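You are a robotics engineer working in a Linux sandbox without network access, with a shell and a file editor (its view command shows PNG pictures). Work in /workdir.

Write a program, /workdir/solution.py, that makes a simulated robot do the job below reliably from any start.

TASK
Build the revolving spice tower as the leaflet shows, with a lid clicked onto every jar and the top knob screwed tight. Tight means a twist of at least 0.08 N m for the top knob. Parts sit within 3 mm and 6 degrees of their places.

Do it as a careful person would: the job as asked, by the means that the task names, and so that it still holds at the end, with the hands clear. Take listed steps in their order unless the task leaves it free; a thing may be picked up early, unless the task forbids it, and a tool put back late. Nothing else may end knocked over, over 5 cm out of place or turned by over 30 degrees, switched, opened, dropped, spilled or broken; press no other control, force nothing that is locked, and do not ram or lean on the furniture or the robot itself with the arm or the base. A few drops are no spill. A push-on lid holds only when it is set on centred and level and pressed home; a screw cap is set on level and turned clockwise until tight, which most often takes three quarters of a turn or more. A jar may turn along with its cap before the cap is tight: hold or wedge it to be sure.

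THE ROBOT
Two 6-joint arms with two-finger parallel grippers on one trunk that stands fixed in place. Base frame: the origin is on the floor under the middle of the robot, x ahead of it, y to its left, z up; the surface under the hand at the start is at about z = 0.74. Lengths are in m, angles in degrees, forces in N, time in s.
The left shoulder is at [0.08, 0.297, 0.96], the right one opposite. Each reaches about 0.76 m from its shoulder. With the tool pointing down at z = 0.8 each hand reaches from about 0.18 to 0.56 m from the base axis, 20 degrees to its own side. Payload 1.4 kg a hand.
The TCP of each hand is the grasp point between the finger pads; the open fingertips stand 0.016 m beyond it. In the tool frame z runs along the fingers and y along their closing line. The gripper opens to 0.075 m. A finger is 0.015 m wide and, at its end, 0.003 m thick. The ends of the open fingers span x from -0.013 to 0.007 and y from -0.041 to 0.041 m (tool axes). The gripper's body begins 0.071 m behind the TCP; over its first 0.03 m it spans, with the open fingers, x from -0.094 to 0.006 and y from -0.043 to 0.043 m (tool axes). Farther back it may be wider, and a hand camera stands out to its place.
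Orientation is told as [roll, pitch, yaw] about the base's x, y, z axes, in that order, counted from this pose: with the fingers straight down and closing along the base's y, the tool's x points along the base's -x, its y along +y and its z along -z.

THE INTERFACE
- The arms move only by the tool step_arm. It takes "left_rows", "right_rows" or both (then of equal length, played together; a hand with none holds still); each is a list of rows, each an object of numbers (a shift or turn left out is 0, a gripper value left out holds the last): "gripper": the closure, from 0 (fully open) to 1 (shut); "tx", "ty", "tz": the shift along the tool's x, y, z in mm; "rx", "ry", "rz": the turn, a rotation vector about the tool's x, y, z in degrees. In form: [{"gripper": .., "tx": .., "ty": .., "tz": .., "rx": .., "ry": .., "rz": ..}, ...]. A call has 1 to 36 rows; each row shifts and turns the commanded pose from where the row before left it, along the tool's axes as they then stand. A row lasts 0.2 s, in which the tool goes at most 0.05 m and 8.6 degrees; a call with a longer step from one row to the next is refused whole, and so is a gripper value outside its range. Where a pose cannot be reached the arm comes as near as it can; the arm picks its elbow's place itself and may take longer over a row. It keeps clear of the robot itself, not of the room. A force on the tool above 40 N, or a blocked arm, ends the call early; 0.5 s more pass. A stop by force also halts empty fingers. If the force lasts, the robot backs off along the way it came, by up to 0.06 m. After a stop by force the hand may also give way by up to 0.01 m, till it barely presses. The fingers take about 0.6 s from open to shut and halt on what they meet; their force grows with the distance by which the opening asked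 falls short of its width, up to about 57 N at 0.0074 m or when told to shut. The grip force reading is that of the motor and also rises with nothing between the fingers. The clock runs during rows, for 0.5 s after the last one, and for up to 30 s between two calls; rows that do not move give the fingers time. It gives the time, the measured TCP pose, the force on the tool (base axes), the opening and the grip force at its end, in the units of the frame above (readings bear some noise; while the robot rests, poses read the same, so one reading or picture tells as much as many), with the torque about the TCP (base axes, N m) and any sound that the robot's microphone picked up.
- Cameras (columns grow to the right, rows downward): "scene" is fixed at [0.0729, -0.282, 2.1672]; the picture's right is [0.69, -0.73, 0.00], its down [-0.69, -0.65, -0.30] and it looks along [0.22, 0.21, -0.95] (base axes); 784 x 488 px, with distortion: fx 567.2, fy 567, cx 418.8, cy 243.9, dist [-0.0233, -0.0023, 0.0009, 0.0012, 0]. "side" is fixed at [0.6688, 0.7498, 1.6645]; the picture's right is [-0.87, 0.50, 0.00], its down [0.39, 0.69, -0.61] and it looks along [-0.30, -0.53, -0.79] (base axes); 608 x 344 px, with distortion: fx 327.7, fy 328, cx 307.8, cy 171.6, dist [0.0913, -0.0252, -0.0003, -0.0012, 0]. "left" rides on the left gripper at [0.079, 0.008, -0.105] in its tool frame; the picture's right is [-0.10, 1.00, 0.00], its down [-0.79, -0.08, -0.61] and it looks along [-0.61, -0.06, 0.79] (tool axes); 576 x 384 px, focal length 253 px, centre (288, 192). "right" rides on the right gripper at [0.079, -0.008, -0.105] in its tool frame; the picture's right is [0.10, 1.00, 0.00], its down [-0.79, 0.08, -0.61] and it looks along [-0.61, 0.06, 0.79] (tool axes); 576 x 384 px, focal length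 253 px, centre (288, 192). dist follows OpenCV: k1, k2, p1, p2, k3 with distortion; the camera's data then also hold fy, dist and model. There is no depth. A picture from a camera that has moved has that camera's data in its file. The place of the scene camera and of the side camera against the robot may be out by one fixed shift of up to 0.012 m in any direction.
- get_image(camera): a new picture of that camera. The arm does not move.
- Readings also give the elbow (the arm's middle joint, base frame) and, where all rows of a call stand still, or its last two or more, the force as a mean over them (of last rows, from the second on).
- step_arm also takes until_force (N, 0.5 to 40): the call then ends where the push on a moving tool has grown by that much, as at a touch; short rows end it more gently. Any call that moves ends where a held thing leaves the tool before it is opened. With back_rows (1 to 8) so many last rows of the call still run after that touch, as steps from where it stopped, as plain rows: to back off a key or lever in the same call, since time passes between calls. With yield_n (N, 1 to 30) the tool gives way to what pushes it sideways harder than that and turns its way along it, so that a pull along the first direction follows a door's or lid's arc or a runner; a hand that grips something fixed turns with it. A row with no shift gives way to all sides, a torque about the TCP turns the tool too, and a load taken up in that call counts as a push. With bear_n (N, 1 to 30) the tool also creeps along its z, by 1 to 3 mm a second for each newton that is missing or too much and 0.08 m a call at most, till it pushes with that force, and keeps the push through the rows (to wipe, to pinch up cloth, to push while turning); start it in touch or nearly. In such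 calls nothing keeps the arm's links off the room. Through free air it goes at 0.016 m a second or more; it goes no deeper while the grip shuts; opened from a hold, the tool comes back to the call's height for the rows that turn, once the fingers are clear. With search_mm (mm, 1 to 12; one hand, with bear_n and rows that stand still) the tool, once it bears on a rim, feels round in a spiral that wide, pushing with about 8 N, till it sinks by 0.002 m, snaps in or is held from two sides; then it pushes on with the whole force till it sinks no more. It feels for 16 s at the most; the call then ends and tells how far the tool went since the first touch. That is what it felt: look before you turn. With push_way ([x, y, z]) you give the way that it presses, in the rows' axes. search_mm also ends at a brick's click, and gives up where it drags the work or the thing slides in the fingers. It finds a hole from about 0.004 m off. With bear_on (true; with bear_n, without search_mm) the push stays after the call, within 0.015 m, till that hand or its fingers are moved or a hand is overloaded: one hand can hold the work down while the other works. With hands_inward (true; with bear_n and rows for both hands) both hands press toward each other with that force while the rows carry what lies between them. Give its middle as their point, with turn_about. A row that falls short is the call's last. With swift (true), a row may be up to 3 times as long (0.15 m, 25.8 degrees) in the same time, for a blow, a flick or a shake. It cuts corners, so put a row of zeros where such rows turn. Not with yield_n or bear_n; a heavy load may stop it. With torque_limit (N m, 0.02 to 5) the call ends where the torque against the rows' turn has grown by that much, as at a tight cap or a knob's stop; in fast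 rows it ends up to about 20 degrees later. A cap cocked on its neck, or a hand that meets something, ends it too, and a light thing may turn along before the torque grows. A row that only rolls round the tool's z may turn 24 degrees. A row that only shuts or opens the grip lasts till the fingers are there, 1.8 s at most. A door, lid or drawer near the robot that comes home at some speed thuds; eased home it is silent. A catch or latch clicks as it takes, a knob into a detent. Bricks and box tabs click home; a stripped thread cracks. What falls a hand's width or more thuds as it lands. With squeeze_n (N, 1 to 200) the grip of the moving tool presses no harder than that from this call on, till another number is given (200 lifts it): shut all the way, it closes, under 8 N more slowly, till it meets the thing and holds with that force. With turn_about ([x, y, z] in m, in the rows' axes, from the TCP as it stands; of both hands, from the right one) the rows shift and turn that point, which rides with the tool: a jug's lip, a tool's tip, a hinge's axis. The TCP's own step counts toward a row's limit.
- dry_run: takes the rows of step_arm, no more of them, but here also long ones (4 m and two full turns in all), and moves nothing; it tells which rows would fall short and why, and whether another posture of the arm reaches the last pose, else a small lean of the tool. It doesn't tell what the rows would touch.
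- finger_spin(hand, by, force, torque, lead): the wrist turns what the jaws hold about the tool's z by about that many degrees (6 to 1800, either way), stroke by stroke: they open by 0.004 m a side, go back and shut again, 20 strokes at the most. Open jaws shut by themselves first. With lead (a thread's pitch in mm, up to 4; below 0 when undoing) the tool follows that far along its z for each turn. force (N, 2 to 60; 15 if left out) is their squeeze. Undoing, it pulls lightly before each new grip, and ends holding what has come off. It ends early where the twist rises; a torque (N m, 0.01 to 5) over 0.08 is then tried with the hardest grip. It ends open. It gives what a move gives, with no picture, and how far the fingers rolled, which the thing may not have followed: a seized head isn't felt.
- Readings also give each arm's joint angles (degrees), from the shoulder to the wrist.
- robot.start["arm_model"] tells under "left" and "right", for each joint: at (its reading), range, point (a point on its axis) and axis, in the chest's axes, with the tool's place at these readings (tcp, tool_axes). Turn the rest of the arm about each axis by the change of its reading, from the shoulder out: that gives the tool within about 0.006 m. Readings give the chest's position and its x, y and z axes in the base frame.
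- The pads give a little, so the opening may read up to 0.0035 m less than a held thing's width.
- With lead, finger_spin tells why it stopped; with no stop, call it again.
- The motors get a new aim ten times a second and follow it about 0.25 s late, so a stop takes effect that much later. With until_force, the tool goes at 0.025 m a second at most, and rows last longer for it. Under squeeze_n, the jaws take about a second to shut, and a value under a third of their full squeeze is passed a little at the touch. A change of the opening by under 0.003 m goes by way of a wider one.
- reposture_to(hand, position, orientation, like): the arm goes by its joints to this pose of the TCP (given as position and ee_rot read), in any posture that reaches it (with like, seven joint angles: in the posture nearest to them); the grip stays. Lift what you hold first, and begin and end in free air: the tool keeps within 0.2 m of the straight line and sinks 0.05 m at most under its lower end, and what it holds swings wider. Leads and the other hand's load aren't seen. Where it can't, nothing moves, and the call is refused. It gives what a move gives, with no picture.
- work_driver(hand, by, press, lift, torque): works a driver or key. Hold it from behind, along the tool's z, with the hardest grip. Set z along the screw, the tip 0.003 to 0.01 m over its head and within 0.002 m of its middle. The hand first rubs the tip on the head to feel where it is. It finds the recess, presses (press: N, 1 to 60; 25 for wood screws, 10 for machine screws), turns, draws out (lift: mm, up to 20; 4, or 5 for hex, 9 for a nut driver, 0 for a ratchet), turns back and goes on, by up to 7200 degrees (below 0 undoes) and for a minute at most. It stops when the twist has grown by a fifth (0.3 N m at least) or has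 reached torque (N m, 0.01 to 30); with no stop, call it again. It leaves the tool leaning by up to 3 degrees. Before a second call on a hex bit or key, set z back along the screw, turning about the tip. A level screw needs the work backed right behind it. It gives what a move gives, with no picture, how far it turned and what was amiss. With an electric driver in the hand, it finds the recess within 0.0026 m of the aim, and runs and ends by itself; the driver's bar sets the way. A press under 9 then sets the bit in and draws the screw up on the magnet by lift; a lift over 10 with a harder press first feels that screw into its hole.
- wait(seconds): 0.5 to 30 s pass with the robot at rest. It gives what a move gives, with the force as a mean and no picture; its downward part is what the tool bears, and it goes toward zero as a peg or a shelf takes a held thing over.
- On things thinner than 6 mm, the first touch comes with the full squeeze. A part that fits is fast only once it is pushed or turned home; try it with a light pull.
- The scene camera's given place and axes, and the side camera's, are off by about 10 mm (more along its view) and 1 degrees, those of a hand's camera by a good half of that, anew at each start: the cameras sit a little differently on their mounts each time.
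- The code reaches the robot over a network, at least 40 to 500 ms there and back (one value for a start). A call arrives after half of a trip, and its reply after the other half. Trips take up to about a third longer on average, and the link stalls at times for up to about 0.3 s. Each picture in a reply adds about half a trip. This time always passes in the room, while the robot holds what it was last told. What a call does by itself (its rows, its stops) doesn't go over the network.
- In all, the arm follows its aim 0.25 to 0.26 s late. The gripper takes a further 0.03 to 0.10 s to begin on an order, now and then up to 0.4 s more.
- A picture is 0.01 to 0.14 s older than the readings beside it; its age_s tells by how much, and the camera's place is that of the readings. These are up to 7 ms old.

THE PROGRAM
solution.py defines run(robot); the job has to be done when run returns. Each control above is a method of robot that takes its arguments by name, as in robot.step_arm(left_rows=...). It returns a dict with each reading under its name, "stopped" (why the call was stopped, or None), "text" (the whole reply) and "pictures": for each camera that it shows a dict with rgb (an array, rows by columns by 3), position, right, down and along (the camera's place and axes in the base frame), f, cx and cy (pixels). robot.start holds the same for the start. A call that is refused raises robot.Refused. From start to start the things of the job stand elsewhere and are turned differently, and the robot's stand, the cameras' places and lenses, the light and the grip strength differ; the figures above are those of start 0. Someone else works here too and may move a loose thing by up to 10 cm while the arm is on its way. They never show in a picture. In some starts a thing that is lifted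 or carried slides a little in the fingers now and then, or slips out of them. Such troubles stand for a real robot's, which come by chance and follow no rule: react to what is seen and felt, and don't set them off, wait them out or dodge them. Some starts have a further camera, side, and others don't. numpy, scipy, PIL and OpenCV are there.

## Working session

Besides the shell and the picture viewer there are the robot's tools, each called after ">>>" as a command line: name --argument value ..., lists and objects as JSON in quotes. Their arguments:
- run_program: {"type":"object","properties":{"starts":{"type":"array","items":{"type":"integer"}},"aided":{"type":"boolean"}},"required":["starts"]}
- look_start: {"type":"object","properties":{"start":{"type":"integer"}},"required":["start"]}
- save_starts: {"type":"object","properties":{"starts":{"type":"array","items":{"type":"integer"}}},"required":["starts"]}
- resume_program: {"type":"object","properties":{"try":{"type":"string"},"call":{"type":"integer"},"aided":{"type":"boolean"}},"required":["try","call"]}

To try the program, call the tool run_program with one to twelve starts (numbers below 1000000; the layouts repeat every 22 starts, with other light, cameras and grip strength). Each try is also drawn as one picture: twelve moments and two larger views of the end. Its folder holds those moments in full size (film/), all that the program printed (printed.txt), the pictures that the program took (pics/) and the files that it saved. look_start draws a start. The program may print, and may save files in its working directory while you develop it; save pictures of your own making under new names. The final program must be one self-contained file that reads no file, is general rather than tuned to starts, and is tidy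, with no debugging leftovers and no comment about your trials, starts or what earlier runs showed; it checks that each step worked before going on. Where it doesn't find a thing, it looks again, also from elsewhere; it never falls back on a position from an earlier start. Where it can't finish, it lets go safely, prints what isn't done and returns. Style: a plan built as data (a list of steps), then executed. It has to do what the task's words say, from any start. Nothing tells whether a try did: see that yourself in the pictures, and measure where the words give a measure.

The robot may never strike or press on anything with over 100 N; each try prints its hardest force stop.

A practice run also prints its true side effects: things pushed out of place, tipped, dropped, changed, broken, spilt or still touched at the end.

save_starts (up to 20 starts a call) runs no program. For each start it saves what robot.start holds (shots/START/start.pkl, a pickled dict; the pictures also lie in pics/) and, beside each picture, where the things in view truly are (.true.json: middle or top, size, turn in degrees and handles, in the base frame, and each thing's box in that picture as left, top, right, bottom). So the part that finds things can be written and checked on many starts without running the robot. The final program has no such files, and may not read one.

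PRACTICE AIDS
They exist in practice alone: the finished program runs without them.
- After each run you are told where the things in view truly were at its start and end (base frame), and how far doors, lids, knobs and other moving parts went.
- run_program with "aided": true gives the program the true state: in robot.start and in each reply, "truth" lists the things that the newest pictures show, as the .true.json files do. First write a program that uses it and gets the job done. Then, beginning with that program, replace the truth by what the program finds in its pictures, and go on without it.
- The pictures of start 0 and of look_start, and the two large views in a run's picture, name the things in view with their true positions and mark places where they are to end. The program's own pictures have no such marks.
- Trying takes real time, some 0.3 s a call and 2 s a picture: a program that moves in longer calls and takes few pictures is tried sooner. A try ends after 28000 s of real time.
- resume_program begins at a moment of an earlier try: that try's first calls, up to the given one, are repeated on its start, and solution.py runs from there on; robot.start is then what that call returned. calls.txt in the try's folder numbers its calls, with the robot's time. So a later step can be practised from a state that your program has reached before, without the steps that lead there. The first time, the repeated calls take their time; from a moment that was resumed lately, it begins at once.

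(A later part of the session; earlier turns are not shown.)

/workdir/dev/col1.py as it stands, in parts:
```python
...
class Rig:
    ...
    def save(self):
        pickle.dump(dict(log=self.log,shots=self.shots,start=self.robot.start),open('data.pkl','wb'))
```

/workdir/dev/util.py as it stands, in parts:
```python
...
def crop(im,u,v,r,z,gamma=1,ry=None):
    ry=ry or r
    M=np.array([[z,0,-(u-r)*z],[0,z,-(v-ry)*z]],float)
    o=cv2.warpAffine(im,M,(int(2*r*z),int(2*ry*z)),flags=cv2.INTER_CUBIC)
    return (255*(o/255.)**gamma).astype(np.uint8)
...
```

View /tmp/m.png

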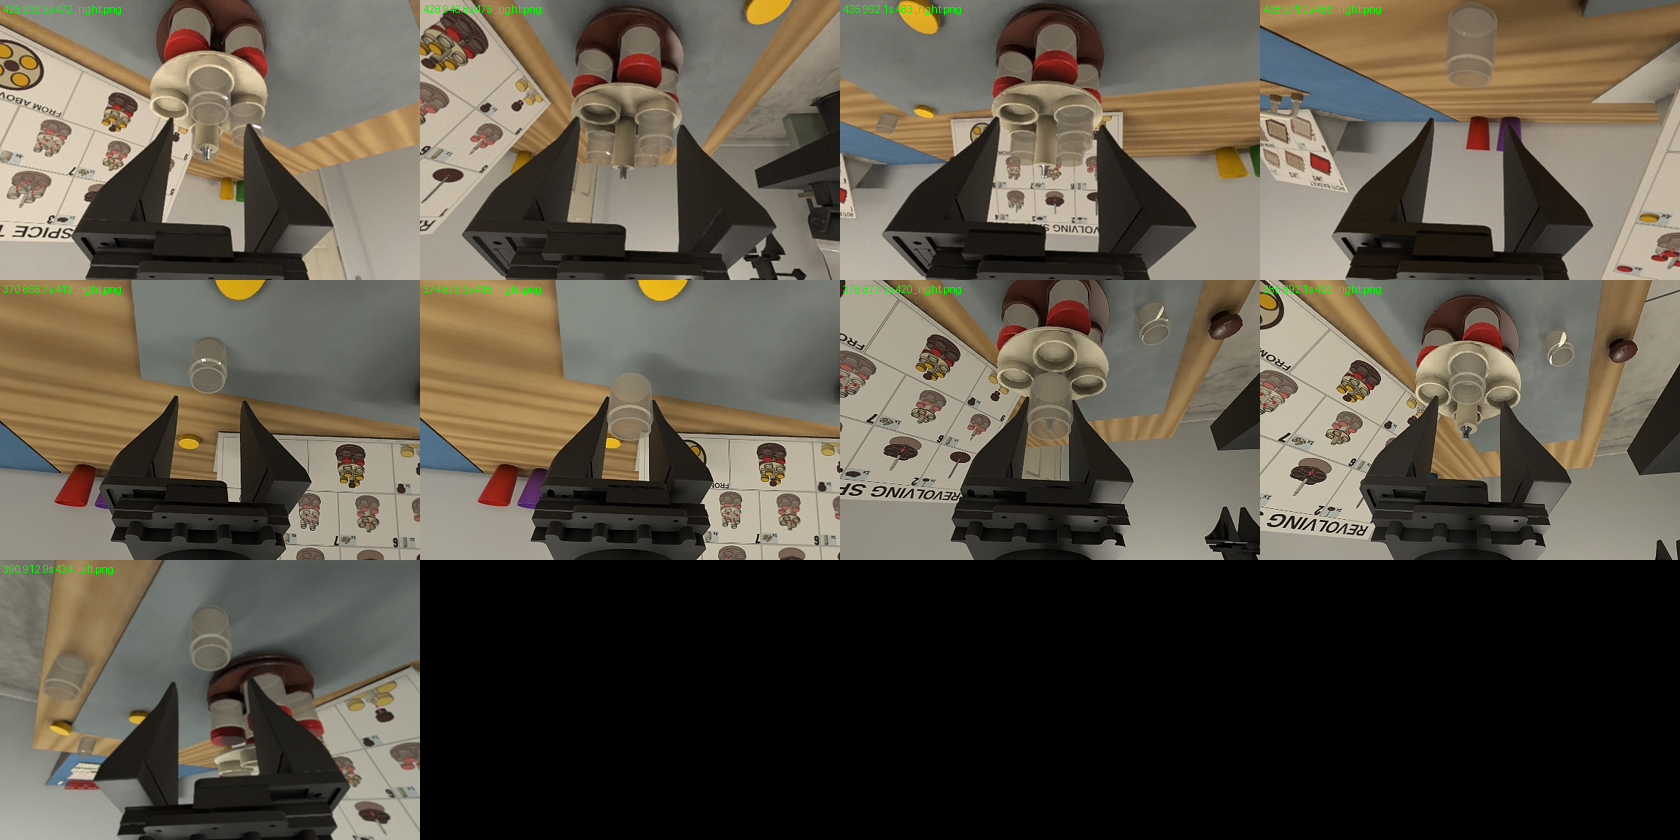

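View /workdir/runs/039_start267/film.png

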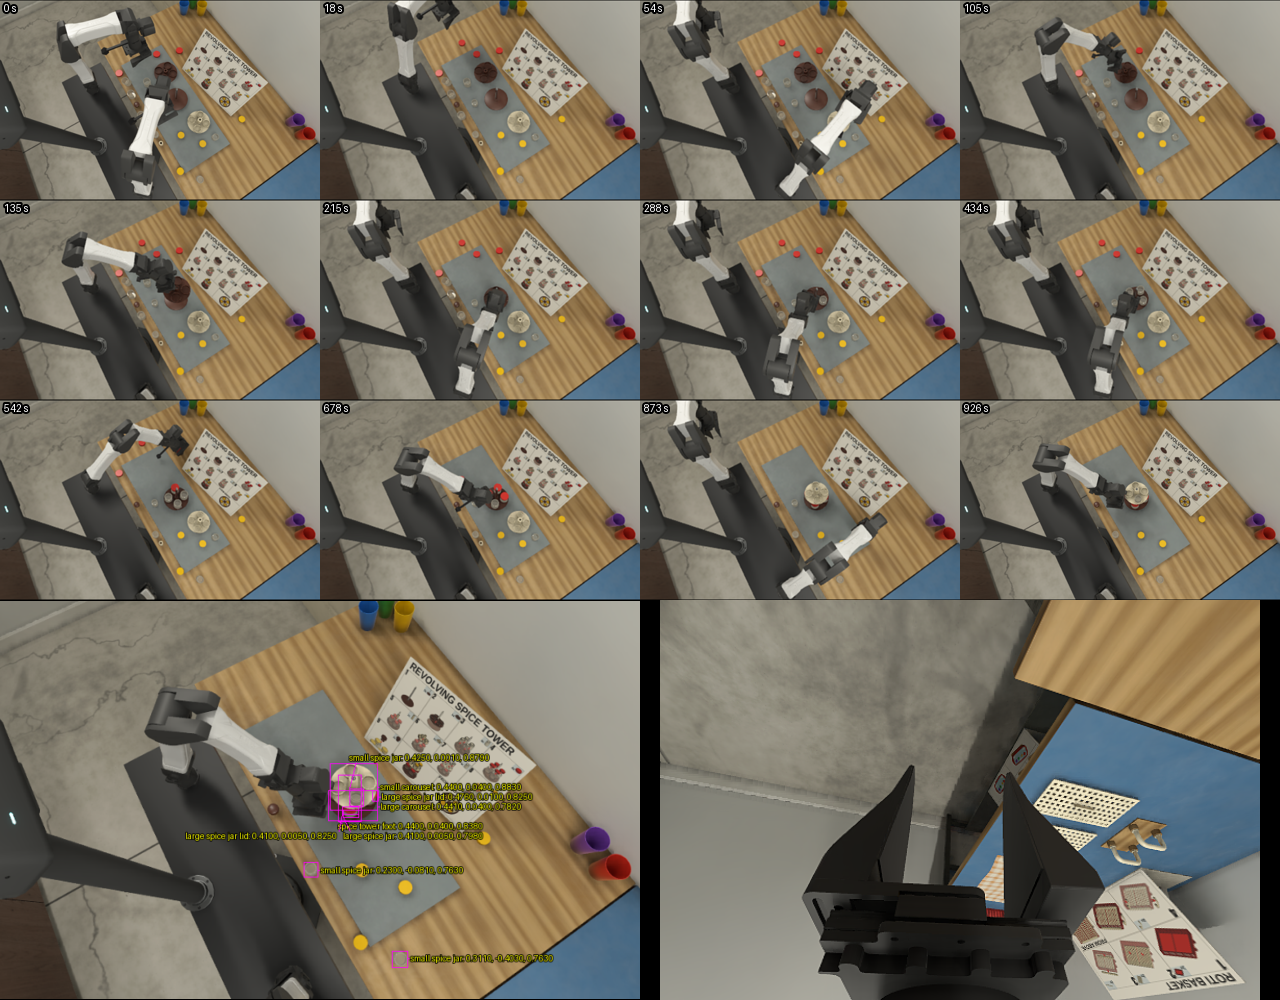

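```bash
cd /workdir; python3 - <<'E'
from PIL import Image
a=Image.open('runs/039_start263/film.png').crop((0,600,1280,1000))
b=Image.open('runs/039_start263/film/11_986s.png'); c=Image.open('runs/039_start267/film/11_926s.png'); print(b.size,c.size)
W=Image.new('RGB',(1600,400+520)); W.paste(a,(0,0)); W.paste(b.resize((800,500)),(0,400)); W.paste(c.resize((800,500)),(800,400)); W.save('/tmp/m.png')
E
ls runs/039_start263/film runs/039_start263/pics | tail -8; cat runs/039_start263/pics/486_right.json; sed -n 1,180p src/kin.py | grep -n "def \|^[A-Z_, ]* =" ; sed -n 1,100p src/calibration.py
```

```text
(640, 400) (640, 400)
472_right.json
472_right.png
475_right.json
475_right.png
483_right.json
483_right.png
486_right.json
486_right.png
{"position": [0.5274, -0.4791, 0.8435], "right": [0.2741, 0.9592, -0.0695], "down": [0.0414, 0.0604, 0.9973], "along": [0.9608, -0.2763, -0.0231], "f": 253.4, "cx": 288.0, "cy": 192.0, "age_s": 0.016}22:UP = np.array([0.0, 0.0, 1.0])
23:SIDE = {"left": 1.0, "right": -1.0}
24:UPPER_ARM, FOREARM, FOREARM_KINK = 0.264, math.hypot(0.245, 0.06), math.atan2(0.06, 0.245)
25:SHOULDER_OUT, WRIST_LINK, HAND_LENGTH, HAND_OFFSET = 0.02, 0.0741, 0.1662, 0.044
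26:JOINT_LOW = np.radians([-148, -88, 26, -88, 2, -118])
27:JOINT_HIGH = np.radians([173, 118, 175, 88, 178, 118])
30:def unit(v):
35:def grid(*axes):
40:def rot(vector):
44:def rotvec(matrix):
48:def rot_x(a):
53:def rot_y(a):
58:def rot_z(a):
63:def pose(rotation=None, position=(0, 0, 0)):
71:def inverse(T):
75:def apply(T, points):
79:def shifted(T, shift):
83:def nudged(T, twist):
88:def turned(T, point, turn):
93:def wrapped(angle):
97:def difference(A, B):
102:def tool_pose(position, heading, lean):
107:def shoulder(hand):
111:def bearing(hand, position):
116:def chain(hand, q):
134:def jacobian(hand, q):
139:def joint_angles(hand, T):
158:def spare(q):
163:def solve_joints(hand, T, margin=0.0):
169:def read_pose(reply, hand):
174:def read_joints(reply, hand):
178:    J = jacobian(hand, q) * weight[:, None]

# ---------------------------------------------------------------- where a hand truly is

STIFFNESS = np.array([80.0, 80, 80, 10, 10, 10])
LINK_MASS = np.array([1.2, 0.85, 0.45, 1.0]) * np.array(
    [[1, 1, 1, 1], [1, 1, 1, 1], [0, 1, 1, 1], [0, 0, 1, 1], [0, 0, 0, 1], [0, 0, 0, 1]])
FULL_GAP, PAD = 0.075, np.array([0, 0, 0.009])

# Edges of the open left gripper that its camera sees: both ends, in mm along the tool's axes.
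FINGER_EDGES = MM * np.array([
    (5.7, -39.6, 15.9, 5.5, -38.5, 15.9), (5.6, -44.5, -7.9, 5.7, -40.6, 13.6),
    (5.6, -62.4, -52.0, 5.8, -47.2, -16.3), (5.6, -62.8, -59.2, 5.5, -62.9, -55.1),
    (-41.0, -62.1, -61.3, 3.2, -62.2, -61.3), (-8.9, -37.3, 12.4, -43.4, -39.4, -24.8),
    (2.5, -38.0, 17.1, -4.7, -37.6, 16.0), (5.5, 38.5, 16.0, 5.8, 39.6, 15.9),
    (5.6, 40.7, 13.4, 5.6, 44.4, -6.9), (5.7, 46.5, -14.6, 5.6, 59.8, -46.0),
    (4.2, 62.0, -50.9, 3.8, 62.3, -65.4), (-0.6, 63.0, -68.1, -38.5, 63.1, -68.0),
    (-42.8, 39.3, -24.5, -8.4, 37.3, 12.7), (-3.6, 37.6, 16.3, 2.7, 37.9, 17.0),
    (6.2, 7.5, -63.1, 6.2, 20.7, -63.1), (1.7, 2.2, -68.0, 1.9, 2.0, -64.1),
    (-1.5, -20.4, -69.5, -1.4, -4.1, -69.6)]).reshape(-1, 2, 3)
FINGER_CORNERS = MM * np.array([(6, 0, 17), (6, 4, 17), (-8, 0, 14), (-8, 4, 14), (6, 26, -52),
                                (6, 26, -70), (6, 0, -70), (-90, 0, -70), (-90, 26, -70)])
PALM_CORNERS = MM * np.array([(7, 63, -62), (7, -63, -62), (7, 63, -130), (7, -63, -130)])


def gravity(hand, q):
    """The torque of the arm's own weight on each joint."""
    tool, points, axes = chain(hand, q)
    centres = np.vstack([(points[1:4] + points[2:5]) / 2, points[4] + tool[:3, :3] @ (0.015, 0, 0.05)])
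    levers = LINK_MASS @ centres - LINK_MASS.sum(1)[:, None] * points
    return 9.81 * (levers[:, 0] * axes[:, 1] - levers[:, 1] * axes[:, 0])


class Calibration:
    """How an arm differs from its readings: joint zeros, sag, play, the shoulder's seat, the tool's length.

    The seat is told from where it would make the tool's place read true in the middle of the arm's range.
    """

    USUAL = np.r_[np.radians([0, .2, 0, 0, 0, 0, 0, .055, .015, .2, .82, .32, .17, .04, .02, .1, .08, .12]),
                  -.0008, 0, .0015, 0, -.016, 0, .0006, 0, -.0012]
    SPREAD = np.r_[np.radians([.5, .35, .3, 3, 1.5, 3, .01, .02, .02, .07, .12, .2, .05, .03, .03, .05, .05, .08]),
                   .0015, .0015, .0015, .003, .006, .0001, .0005, .0005, .001]

    def __init__(self, hand, mount):
        self.hand, self.mount = hand, mount
        self.values = self.USUAL.copy()
        self.middle = tool_pose((0.4, 0.3 * SIDE[hand], 0.97), 0, 0)
        self.seat = functools.lru_cache(64)(self.seat)

    def seat(self, *values):
        values, q = np.array(values), joint_angles(self.hand, self.middle)
        turn, place = rot(values[21:24]), apply(chain(self.hand, q + self.bend(q, 0.0, values))[0], values[24:])
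        return pose(turn, values[18:21] + self.middle[:3, 3] - turn @ place)

    def bend(self, q, drive, values):
        torque = gravity(self.hand, q) - drive
        return values[:6] + values[6:12] * torque + values[12:18] * np.tanh(torque / 0.3)

    def tool(self, q, drive=0.0, values=None):
        """The true tool pose at the motor angles q, where the motors pull with drive beyond the arm's weight."""
        values = self.values if values is None else values
        bent = q + self.bend(q, drive, values)
        return self.seat(*values) @ chain(self.hand, bent)[0] @ pose(None, values[24:])

    def joints(self, T, margin=0.0):
        """The motor angles that put the true tool at T, or None."""
        bent = solve_joints(self.hand, inverse(self.seat(*self.values)) @ T @ pose(None, -self.values[24:]), -0.1)
        if bent is None:
            return None
        q = bent - self.bend(bent - self.values[:6], 0.0, self.values)
        return q if min(spare(q).min(), spare(bent).min()) > margin else None

    def fit_mount(self, views):
        """Places the camera on the hand by the outline of the open fingers."""
        view = copy.copy(views[0])
        view.image = 100 * np.log(np.mean([v.image for v in views], 0) + 15)
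        view.T = self.mount
        ends = FINGER_EDGES * (1, SIDE[self.hand], 1)
        counts = np.clip(np.linalg.norm(view.project(ends[:, 1]) - view.project(ends[:, 0]), axis=1) / 5, 2, 10)
        points = np.vstack([np.linspace(a, b, int(n)) for (a, b), n in zip(ends, counts)])
        tangents = np.repeat(unit(ends[:, 1] - ends[:, 0]) * SIDE[self.hand], counts.astype(int), 0)
        normals = view.normals(points, tangents)[1]
        grey, shift = view.image @ GREY, np.zeros(3)
        for step, count, width in ((0.002, 14, 5), (0.0007, 4, 2.5)):
            shifts = shift + grid(*[np.arange(-count, count + 1) * step] * 3)
            uv = view.project(points - shifts[:, None])
            rise = sample(grey, uv + width * normals) - sample(grey, uv - width * normals)
            shift = shifts[rise.clip(-30, 40).mean(1).argmax()]
        view.T = shifted(self.mount, shift)
        view.image = np.mean([v.image for v in views], 0)
        prior = 1 / np.array([0.01] * 3 + [0.008] * 3) ** 2
        for reach in (7, 7, 5, 5, 4, 3, 3, 3):
            uv, normals = view.normals(points, tangents)
            offset, contrast = find_edges(view, uv, normals, np.full(len(uv), RIM), -GREY, reach)
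            weight = view.shows(uv) * (contrast > 8) / (1 + (4 * offset / reach) ** 2) / 0.3 ** 2
            slope = view.slopes(points, normals)
            J = -np.c_[slope, np.cross(points - view.eye, slope)]
            view.T = nudged(view.T, np.linalg.solve(J.T * weight @ J + np.diag(prior),
                                                    J.T * weight @ offset - prior * difference(view.T, self.mount)))
        self.mount = view.T
```

View /tmp/m.png

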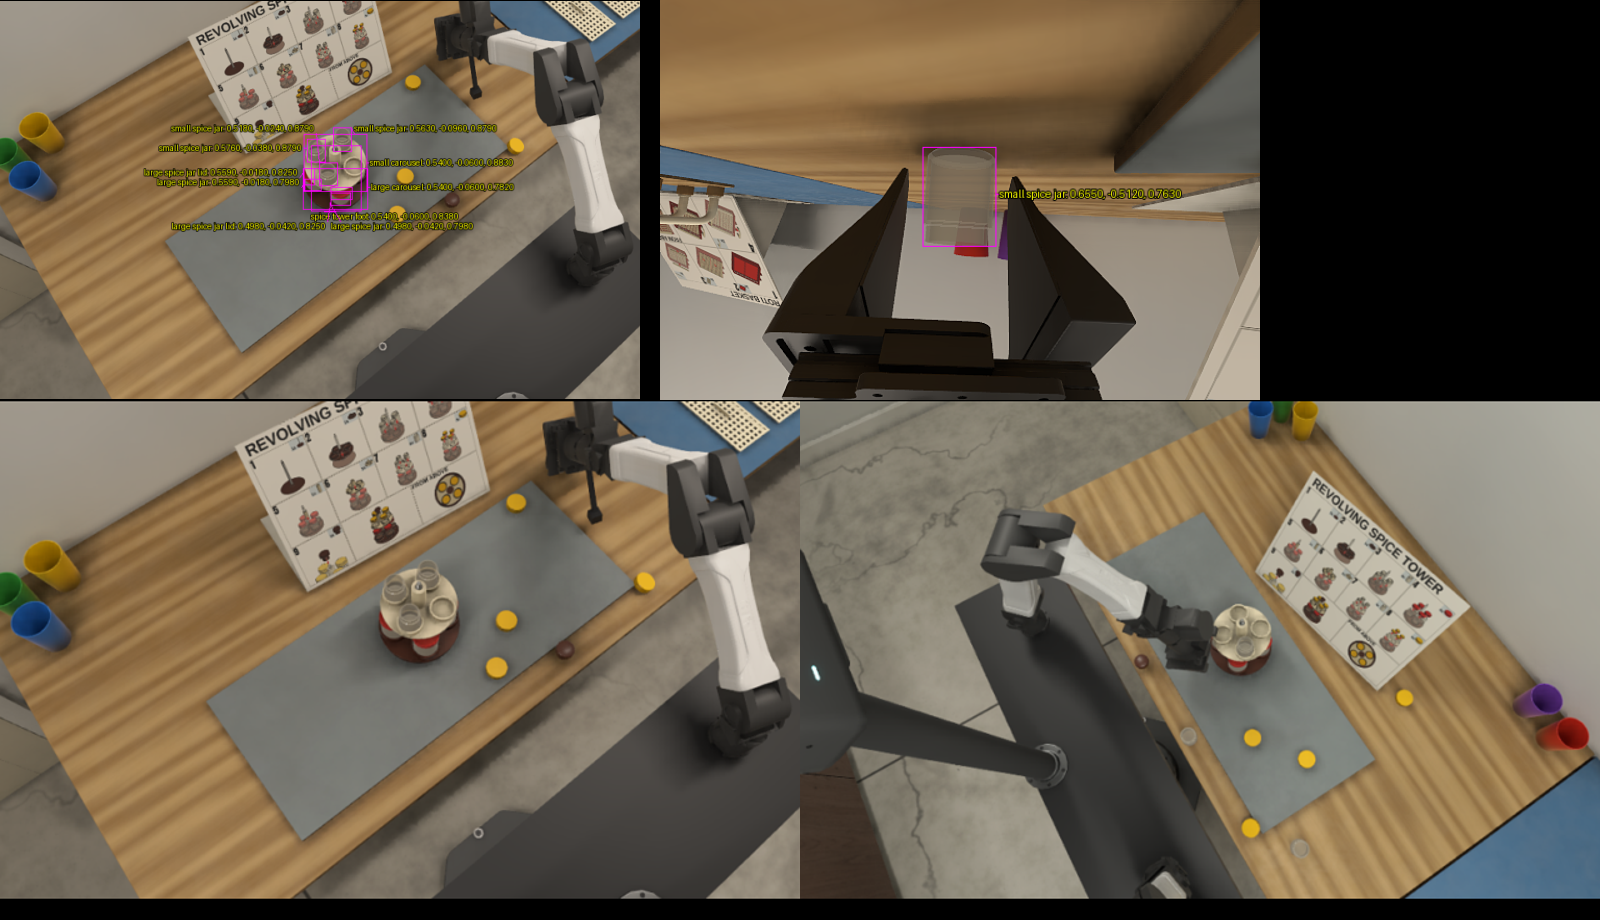

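```bash
cd /workdir && ls src dev && wc -l src/*.py solution.py && grep -n "def \|^class " src/*.py | head -300
```

```text
dev:
at.py
ba0.py
ba1.py
ba_1.pkl
ba_3.pkl
ba_6.pkl
ba_9.pkl
body.py
col1.py
dbg.py
dumps.py
ed.py
ends.py
exp1.py
exp10.py
exp11.py
exp2.py
exp3.py
exp4.py
exp5.py
exp6.py
exp7.py
exp8.py
exp9.py
f1.py
f2.py
f3.py
f4.py
f5.py
f6.py
f7.py
f8.py
fake.py
far1.py
far2.py
far3.py
far4.py
far5.py
ga.py
gripfit.py
h1.py
h2.py
h3.py
h4.py
h5.py
h6.py
h7.py
h8.py
h9.py
hk.py
id1.py
j1.py
j10.py
j11.py
j12.py
j13.py
j14.py
j2.py
j3.py
j4.py
j5.py
j6.py
j7.py
j8.py
j9.py
k1.py
km.py
km2.py
leaf.png
lg.sh
lib.py
m0.png
m1.png
main.py
mk.sh
mounts.pkl
ph.py
pl.py
poses.pkl
s1.py
s2.py
s3.py
s3.sh
se.py
seq.py
sm.sh
sn.py
st.py
summ.py
summ2.py
sv.py
sv2.py
sv3.py
sv4.py
sv5.py
sv6.py
t1.py
t2.py
t3.py
t4.py
t5.py
tidy.py
tk.py
top.py
tr.sh
util.py
v.png
v1.png
v2.png

src:
arm.py
bench.py
calibration.py
finder.py
grasps.py
handling.py
job.py
kin.py
shapes.py
space.py
survey.py
tower.py
vision.py
   260 src/arm.py
   219 src/bench.py
   106 src/calibration.py
   285 src/finder.py
   186 src/grasps.py
   229 src/handling.py
   354 src/job.py
   180 src/kin.py
    96 src/shapes.py
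   142 src/space.py
   254 src/survey.py
   191 src/tower.py
   192 src/vision.py
  2638 solution.py
  5332 total
src/arm.py:8:class Trouble(Exception):
src/arm.py:12:class Link:
src/arm.py:15:    def __init__(self, robot):
src/arm.py:18:    def ask(self, control, **arguments):
src/arm.py:27:    def call(self, control, **arguments):
src/arm.py:31:    def picture(self, camera):
src/arm.py:35:    def clicked(self):
src/arm.py:39:class Lag:
src/arm.py:47:    def __init__(self, hand):
src/arm.py:52:    def terms(self, q, way):
src/arm.py:56:    def at(self, q, way):
src/arm.py:59:    def carry(self, weight):
src/arm.py:63:    def learn(self, q, way, lag, telling):
src/arm.py:72:class Arm:
src/arm.py:75:    def __init__(self, link, hand):
src/arm.py:84:    def q(self):
src/arm.py:88:    def gap(self):
src/arm.py:92:    def holds(self):
src/arm.py:97:    def empty(self):
src/arm.py:101:    def moment(self):
src/arm.py:105:    def T(self):
src/arm.py:109:    def joints(self, T):
src/arm.py:115:    def synchronise(self, lift=0.0):
src/arm.py:128:    def play(self, aims):
src/arm.py:146:    def fingers(self, gap, squeeze=200):
src/arm.py:151:    def follow(self, path, press=0.0, down=0.0):
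src/arm.py:161:    def fly(self, path):
src/arm.py:169:    def travel(self, corners, pace=0.8):
src/arm.py:178:    def line(self, start, end, step):
src/arm.py:184:    def glide(self, T, step=0.008):
src/arm.py:187:    def descend(self, T, tolerance, point=PAD, tries=4):
src/arm.py:204:    def feel(self, start, end, step, sway=0.0):
src/arm.py:212:    def bear(self, press=0.0, rows=2):
src/arm.py:217:    def press(self, point, forces):
src/arm.py:227:    def rates(self, point):
src/arm.py:234:    def pushing(self, point, force):
src/arm.py:238:    def swinging(self, point, shift):
src/arm.py:242:    def look(self):
src/arm.py:250:def level_axes(T):
src/arm.py:255:def row_share(hand, a, b, pieces=1):
src/bench.py:10:def sight_axes(arm, ray, steepness=1.0):
src/bench.py:17:class Bench:
src/bench.py:20:    def __init__(self, robot):
src/bench.py:26:    def space(self, *without):
src/bench.py:29:    def loose(self, shape=None):
src/bench.py:34:    def holder(self):
src/bench.py:37:    def lack(self, shape):
src/bench.py:40:    def missing(self):
src/bench.py:43:    def forget(self, part):
src/bench.py:50:    def rest(arm):
src/bench.py:54:    def go(self, arm, q, space=None):
src/bench.py:61:    def park(self, space=None):
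src/bench.py:67:    def look(self, arm):
src/bench.py:74:    def look_down(self):
src/bench.py:80:    def tour(self, arm, space, sights):
src/bench.py:90:    def round_trip(arm, mat):
src/bench.py:93:    def survey(self):
src/bench.py:122:    def look_about(self):
src/bench.py:142:    def search(self, views=(), doubted=()):
src/bench.py:155:    def see_loose(self, arm, part):
src/bench.py:178:    def see_held(self, arm):
src/bench.py:204:    def free_spots(self, part, count):
src/calibration.py:25:def gravity(hand, q):
src/calibration.py:33:class Calibration:
src/calibration.py:44:    def __init__(self, hand, mount):
src/calibration.py:50:    def seat(self, *values):
src/calibration.py:55:    def bend(self, q, drive, values):
src/calibration.py:59:    def tool(self, q, drive=0.0, values=None):
src/calibration.py:65:    def joints(self, T, margin=0.0):
src/calibration.py:73:    def fit_mount(self, views):
src/calibration.py:102:    def cover_hand(self, view, gap):
src/finder.py:10:class Site:
src/finder.py:13:    def __init__(self, overhead, mat):
src/finder.py:29:    def opened(mask, size):
src/finder.py:32:    def near_edge(self, mask):
src/finder.py:39:    def tent(self, pale):
src/finder.py:47:    def cover_leaflet(self, view):
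src/finder.py:54:    def ground(self, points):
src/finder.py:57:    def behind_front(self, points):
src/finder.py:61:    def inside_table(self, points):
src/finder.py:64:    def standing(self, shape, base, middle):
src/finder.py:77:    def postures(self, shape, middle):
src/finder.py:86:    def slack(self, part):
src/finder.py:96:    def settle(self, part):
src/finder.py:101:    def share(self, view, colour):
src/finder.py:119:def upright(T):
src/finder.py:125:def match(part, views, others, shifts=np.zeros((1, 3))):
src/finder.py:157:def upturned(part, view):
src/finder.py:165:def slide_to_match(part, views, others, shifts):
src/finder.py:171:def level_shifts(span, step):
src/finder.py:176:def fit_pose(part, views, others, slack, reaches=(4, 3, 2.5), frame=None, riders=()):
src/finder.py:199:def best_views(views, place, count=5):
src/finder.py:204:def recognise(site, shapes, place, views, others, disturbed):
src/finder.py:220:def hull_points(part):
src/finder.py:226:def with_patches(site, view, colour, known):
src/finder.py:237:def likely_places(site, shape, views):
src/finder.py:251:def overlap(a, b):
src/finder.py:255:def rival_poses(part, others, disturbed):
src/finder.py:268:def find_parts(site, views, wanted, known=()):
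src/grasps.py:28:def headed(T):
src/grasps.py:34:def grasps(shape):
src/grasps.py:47:def touches(points=FINGERTIPS):
src/grasps.py:54:def hooks(shape, points):
src/grasps.py:62:def strain(arm, poses):
src/grasps.py:75:class Reach:
src/grasps.py:78:    def __init__(self, stop, grasp, spin, gap):
src/grasps.py:85:class Stop:
src/grasps.py:92:    def __init__(self, arm, space, place, options, way, extra=0.0):
src/grasps.py:100:    def tool_poses(self, spin, grasp):
src/grasps.py:103:    def room(self, poses, gap):
src/grasps.py:116:    def confirm(self, row):
src/grasps.py:130:    def reach(self, row=0):
src/grasps.py:138:def straight_up(shape):
src/grasps.py:142:def easiest(stops):
src/grasps.py:151:def cheapest_carries(stops):
src/grasps.py:174:def viewpoint(arm, space, target, turn=0.0, height=0.23):
src/handling.py:8:def pick(bench, part, reach):
src/handling.py:34:def lose(bench, arm):
src/handling.py:40:def let_go(reach):
src/handling.py:51:def present_grasp(arm):
src/handling.py:55:def put_down(bench, reach):
src/handling.py:70:def resting_poses(bench, part, lying):
src/handling.py:82:def put_aside(bench, arm):
src/handling.py:92:def berth(tower, arm, part, way, options, may_turn):
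src/handling.py:103:def plan_carries(bench, part, T, goal, with_rests):
src/handling.py:115:def lay_ready(bench, shape, goal):
src/handling.py:145:def fetch(tower, shape, way):
src/handling.py:147:    def goal(arm, part, options):
src/handling.py:159:def touch(bench, part, stops):
src/handling.py:170:def shoves(bench, arm, part):
src/handling.py:176:    def remoteness(places):
src/handling.py:191:def take_rake(bench, arm):
src/handling.py:193:    def goal(taker, tube, options):
src/handling.py:201:def draw_near(bench, part):
src/handling.py:222:def gather_lids(bench):
src/job.py:9:class Fitting:
src/job.py:12:    def __init__(self, tower, arm, way):
src/job.py:28:    def look(self):
src/job.py:36:    def tool(self, ahead=0.0, up=0.0, tilt=0.0, spin=0.0):
src/job.py:41:    def axes(self):
src/job.py:45:    def point(self):
src/job.py:49:    def place(self):
src/job.py:52:    def withdraw(self):
src/job.py:56:    def attempts(self, *offsets):
src/job.py:66:    def hook(self, offset, depth, tilt):
src/job.py:88:    def finish(self, felt):
src/job.py:103:def insert(fitting):
src/job.py:114:def set_on(fitting):
src/job.py:122:def press_home(tower, lid):
src/job.py:136:def thread(fitting):
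src/job.py:168:def start_thread(fitting):
src/job.py:186:def knob_stroke(tower, knob):
src/job.py:200:def tighten(tower, knob):
src/job.py:214:    def twist():
src/job.py:244:def over_rod(shape):
src/job.py:248:def over_rim(depth, tilt):
src/job.py:273:def done(tower, step):
src/job.py:277:def advance(tower, step):
src/job.py:304:def recover(bench, afresh):
src/job.py:314:def execute(tower, step):
src/job.py:331:def stand_down(bench):
src/job.py:340:def run(robot):
src/kin.py:30:def unit(v):
src/kin.py:35:def grid(*axes):
src/kin.py:40:def rot(vector):
src/kin.py:44:def rotvec(matrix):
src/kin.py:48:def rot_x(a):
src/kin.py:53:def rot_y(a):
src/kin.py:58:def rot_z(a):
src/kin.py:63:def pose(rotation=None, position=(0, 0, 0)):
src/kin.py:71:def inverse(T):
src/kin.py:75:def apply(T, points):
src/kin.py:79:def shifted(T, shift):
src/kin.py:83:def nudged(T, twist):
src/kin.py:88:def turned(T, point, turn):
src/kin.py:93:def wrapped(angle):
src/kin.py:97:def difference(A, B):
src/kin.py:102:def tool_pose(position, heading, lean):
src/kin.py:107:def shoulder(hand):
src/kin.py:111:def bearing(hand, position):
src/kin.py:116:def chain(hand, q):
src/kin.py:134:def jacobian(hand, q):
src/kin.py:139:def joint_angles(hand, T):
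src/kin.py:158:def spare(q):
src/kin.py:163:def solve_joints(hand, T, margin=0.0):
src/kin.py:169:def read_pose(reply, hand):
src/kin.py:174:def read_joints(reply, hand):
src/shapes.py:11:class Shape:
src/shapes.py:18:    def __init__(self, name, colour, count, tubes, glints=(), painted=1000):
src/shapes.py:28:    def dulled(self, shaded=False):
src/shapes.py:35:def pockets(at, outer, inner, bottom, top):
src/shapes.py:55:class Part:
src/shapes.py:62:    def __init__(self, shape, T):
src/shapes.py:67:    def place(self):
src/shapes.py:71:    def axis(self):
src/shapes.py:75:    def middle(self):
src/shapes.py:79:    def top(self):
src/shapes.py:83:    def upside_down(self):
src/shapes.py:86:    def readings(self):
src/shapes.py:91:    def edges(self, view):
src/shapes.py:94:    def in_sight(self, view):
src/space.py:8:def finger_balls():
src/space.py:26:def part_balls(shape):
src/space.py:34:def moved_balls(T, balls):
src/space.py:38:def hand_balls(hand, gap):
src/space.py:43:def laden_balls(arm):
src/space.py:49:def room_from_chest(hand, q, balls):
src/space.py:57:def distance_to(part, points):
src/space.py:66:class Space:
src/space.py:69:    def __init__(self, site, parts):
src/space.py:74:    def headroom(self, balls):
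src/space.py:82:    def room(self, balls, enough=0.04):
src/space.py:94:    def body(self, arm, q, balls):
src/space.py:103:    def clearance(self, arm, q, balls):
src/space.py:107:    def route(self, arm, goal, balls, margin=0.025):
src/space.py:134:def retreats(hand, q):
src/survey.py:7:class Mat:
src/survey.py:12:    def __init__(self, T):
src/survey.py:15:    def edges(self, view):
src/survey.py:25:    def in_sight(self, view):
src/survey.py:28:    def beyond(self, points):
src/survey.py:32:    def depth(self, points):
src/survey.py:36:    def outward(self, point):
src/survey.py:42:class Sighting:
src/survey.py:45:    def __init__(self, view, thing, points, uv, normals, noise):
src/survey.py:48:    def misses(self):
src/survey.py:57:def open_edges(view, thing, others):
src/survey.py:73:def sight(view, thing, others, reach):
src/survey.py:88:def lid_blobs(view):
src/survey.py:106:def find_mat(view):
src/survey.py:137:class Survey:
src/survey.py:143:    def __init__(self, views, calibrations, mat):
src/survey.py:146:    def expected(self, view):
src/survey.py:154:    def match_lids(self, hand, lids):
src/survey.py:189:    def adjust(self, sightings, slack, tolerance, rounds=2):
src/survey.py:201:            def add(keys, J, miss, weight):
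src/survey.py:228:    def polish(self, slack, reaches):
src/survey.py:235:    def begin(self, overhead):
src/tower.py:10:class Tower:
src/tower.py:13:    def __init__(self, bench):
src/tower.py:16:    def built(self, *shapes):
src/tower.py:20:    def foot(self):
src/tower.py:24:    def tier(self):
src/tower.py:28:    def riders(self):
src/tower.py:33:    def found(self):
src/tower.py:41:    def stand(self, T):
src/tower.py:45:    def add(self, part, seat):
src/tower.py:52:    def free_seats(self, shape):
src/tower.py:64:    def angle(self, place, arm):
src/tower.py:69:    def nearest_seat(self, shape, arm):
src/tower.py:75:    def likeness(self, view, parts, shifts=np.zeros((1, 3))):
src/tower.py:79:    def see(self, view, span=0.009, swing=12, enough=FAINT):
src/tower.py:112:    def confirm(self, view):
src/tower.py:118:    def locate(self):
src/tower.py:127:    def review(self):
src/tower.py:135:    def check(self, part, view, felt):
src/tower.py:158:    def sweep(self, arm, turn, extra):
src/tower.py:168:    def revolve(self, turn):
src/vision.py:9:def sample(image, uv):
src/vision.py:19:def ramp(value, low, high):
src/vision.py:23:def wood_gains(images):
src/vision.py:31:def warmth(image):
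src/vision.py:35:def colour_share(image, colour):
src/vision.py:45:class View:
src/vision.py:48:    def __init__(self, camera, picture, gains=1):
src/vision.py:61:    def eye(self):
src/vision.py:64:    def distort(self, xy):
src/vision.py:74:    def project(self, points):
src/vision.py:78:    def rays(self, uv):
src/vision.py:85:    def on_plane(self, uv, z):
src/vision.py:89:    def shows(self, uv):
src/vision.py:92:    def cover(self, corners):
src/vision.py:98:    def normals(self, points, tangents):
src/vision.py:104:    def slopes(self, points, normals):
src/vision.py:110:def hidden(shape, T, points, eye, pad=-0.0003):
src/vision.py:125:def outline(shape, T, view, spacing=3.0):
src/vision.py:134:    def circle(x, y, radius, z, tag):
src/vision.py:167:def edge_contrast(view, uv, normals, kinds, tint):
src/vision.py:182:def find_edges(view, uv, normals, kinds, tint, reach):
```

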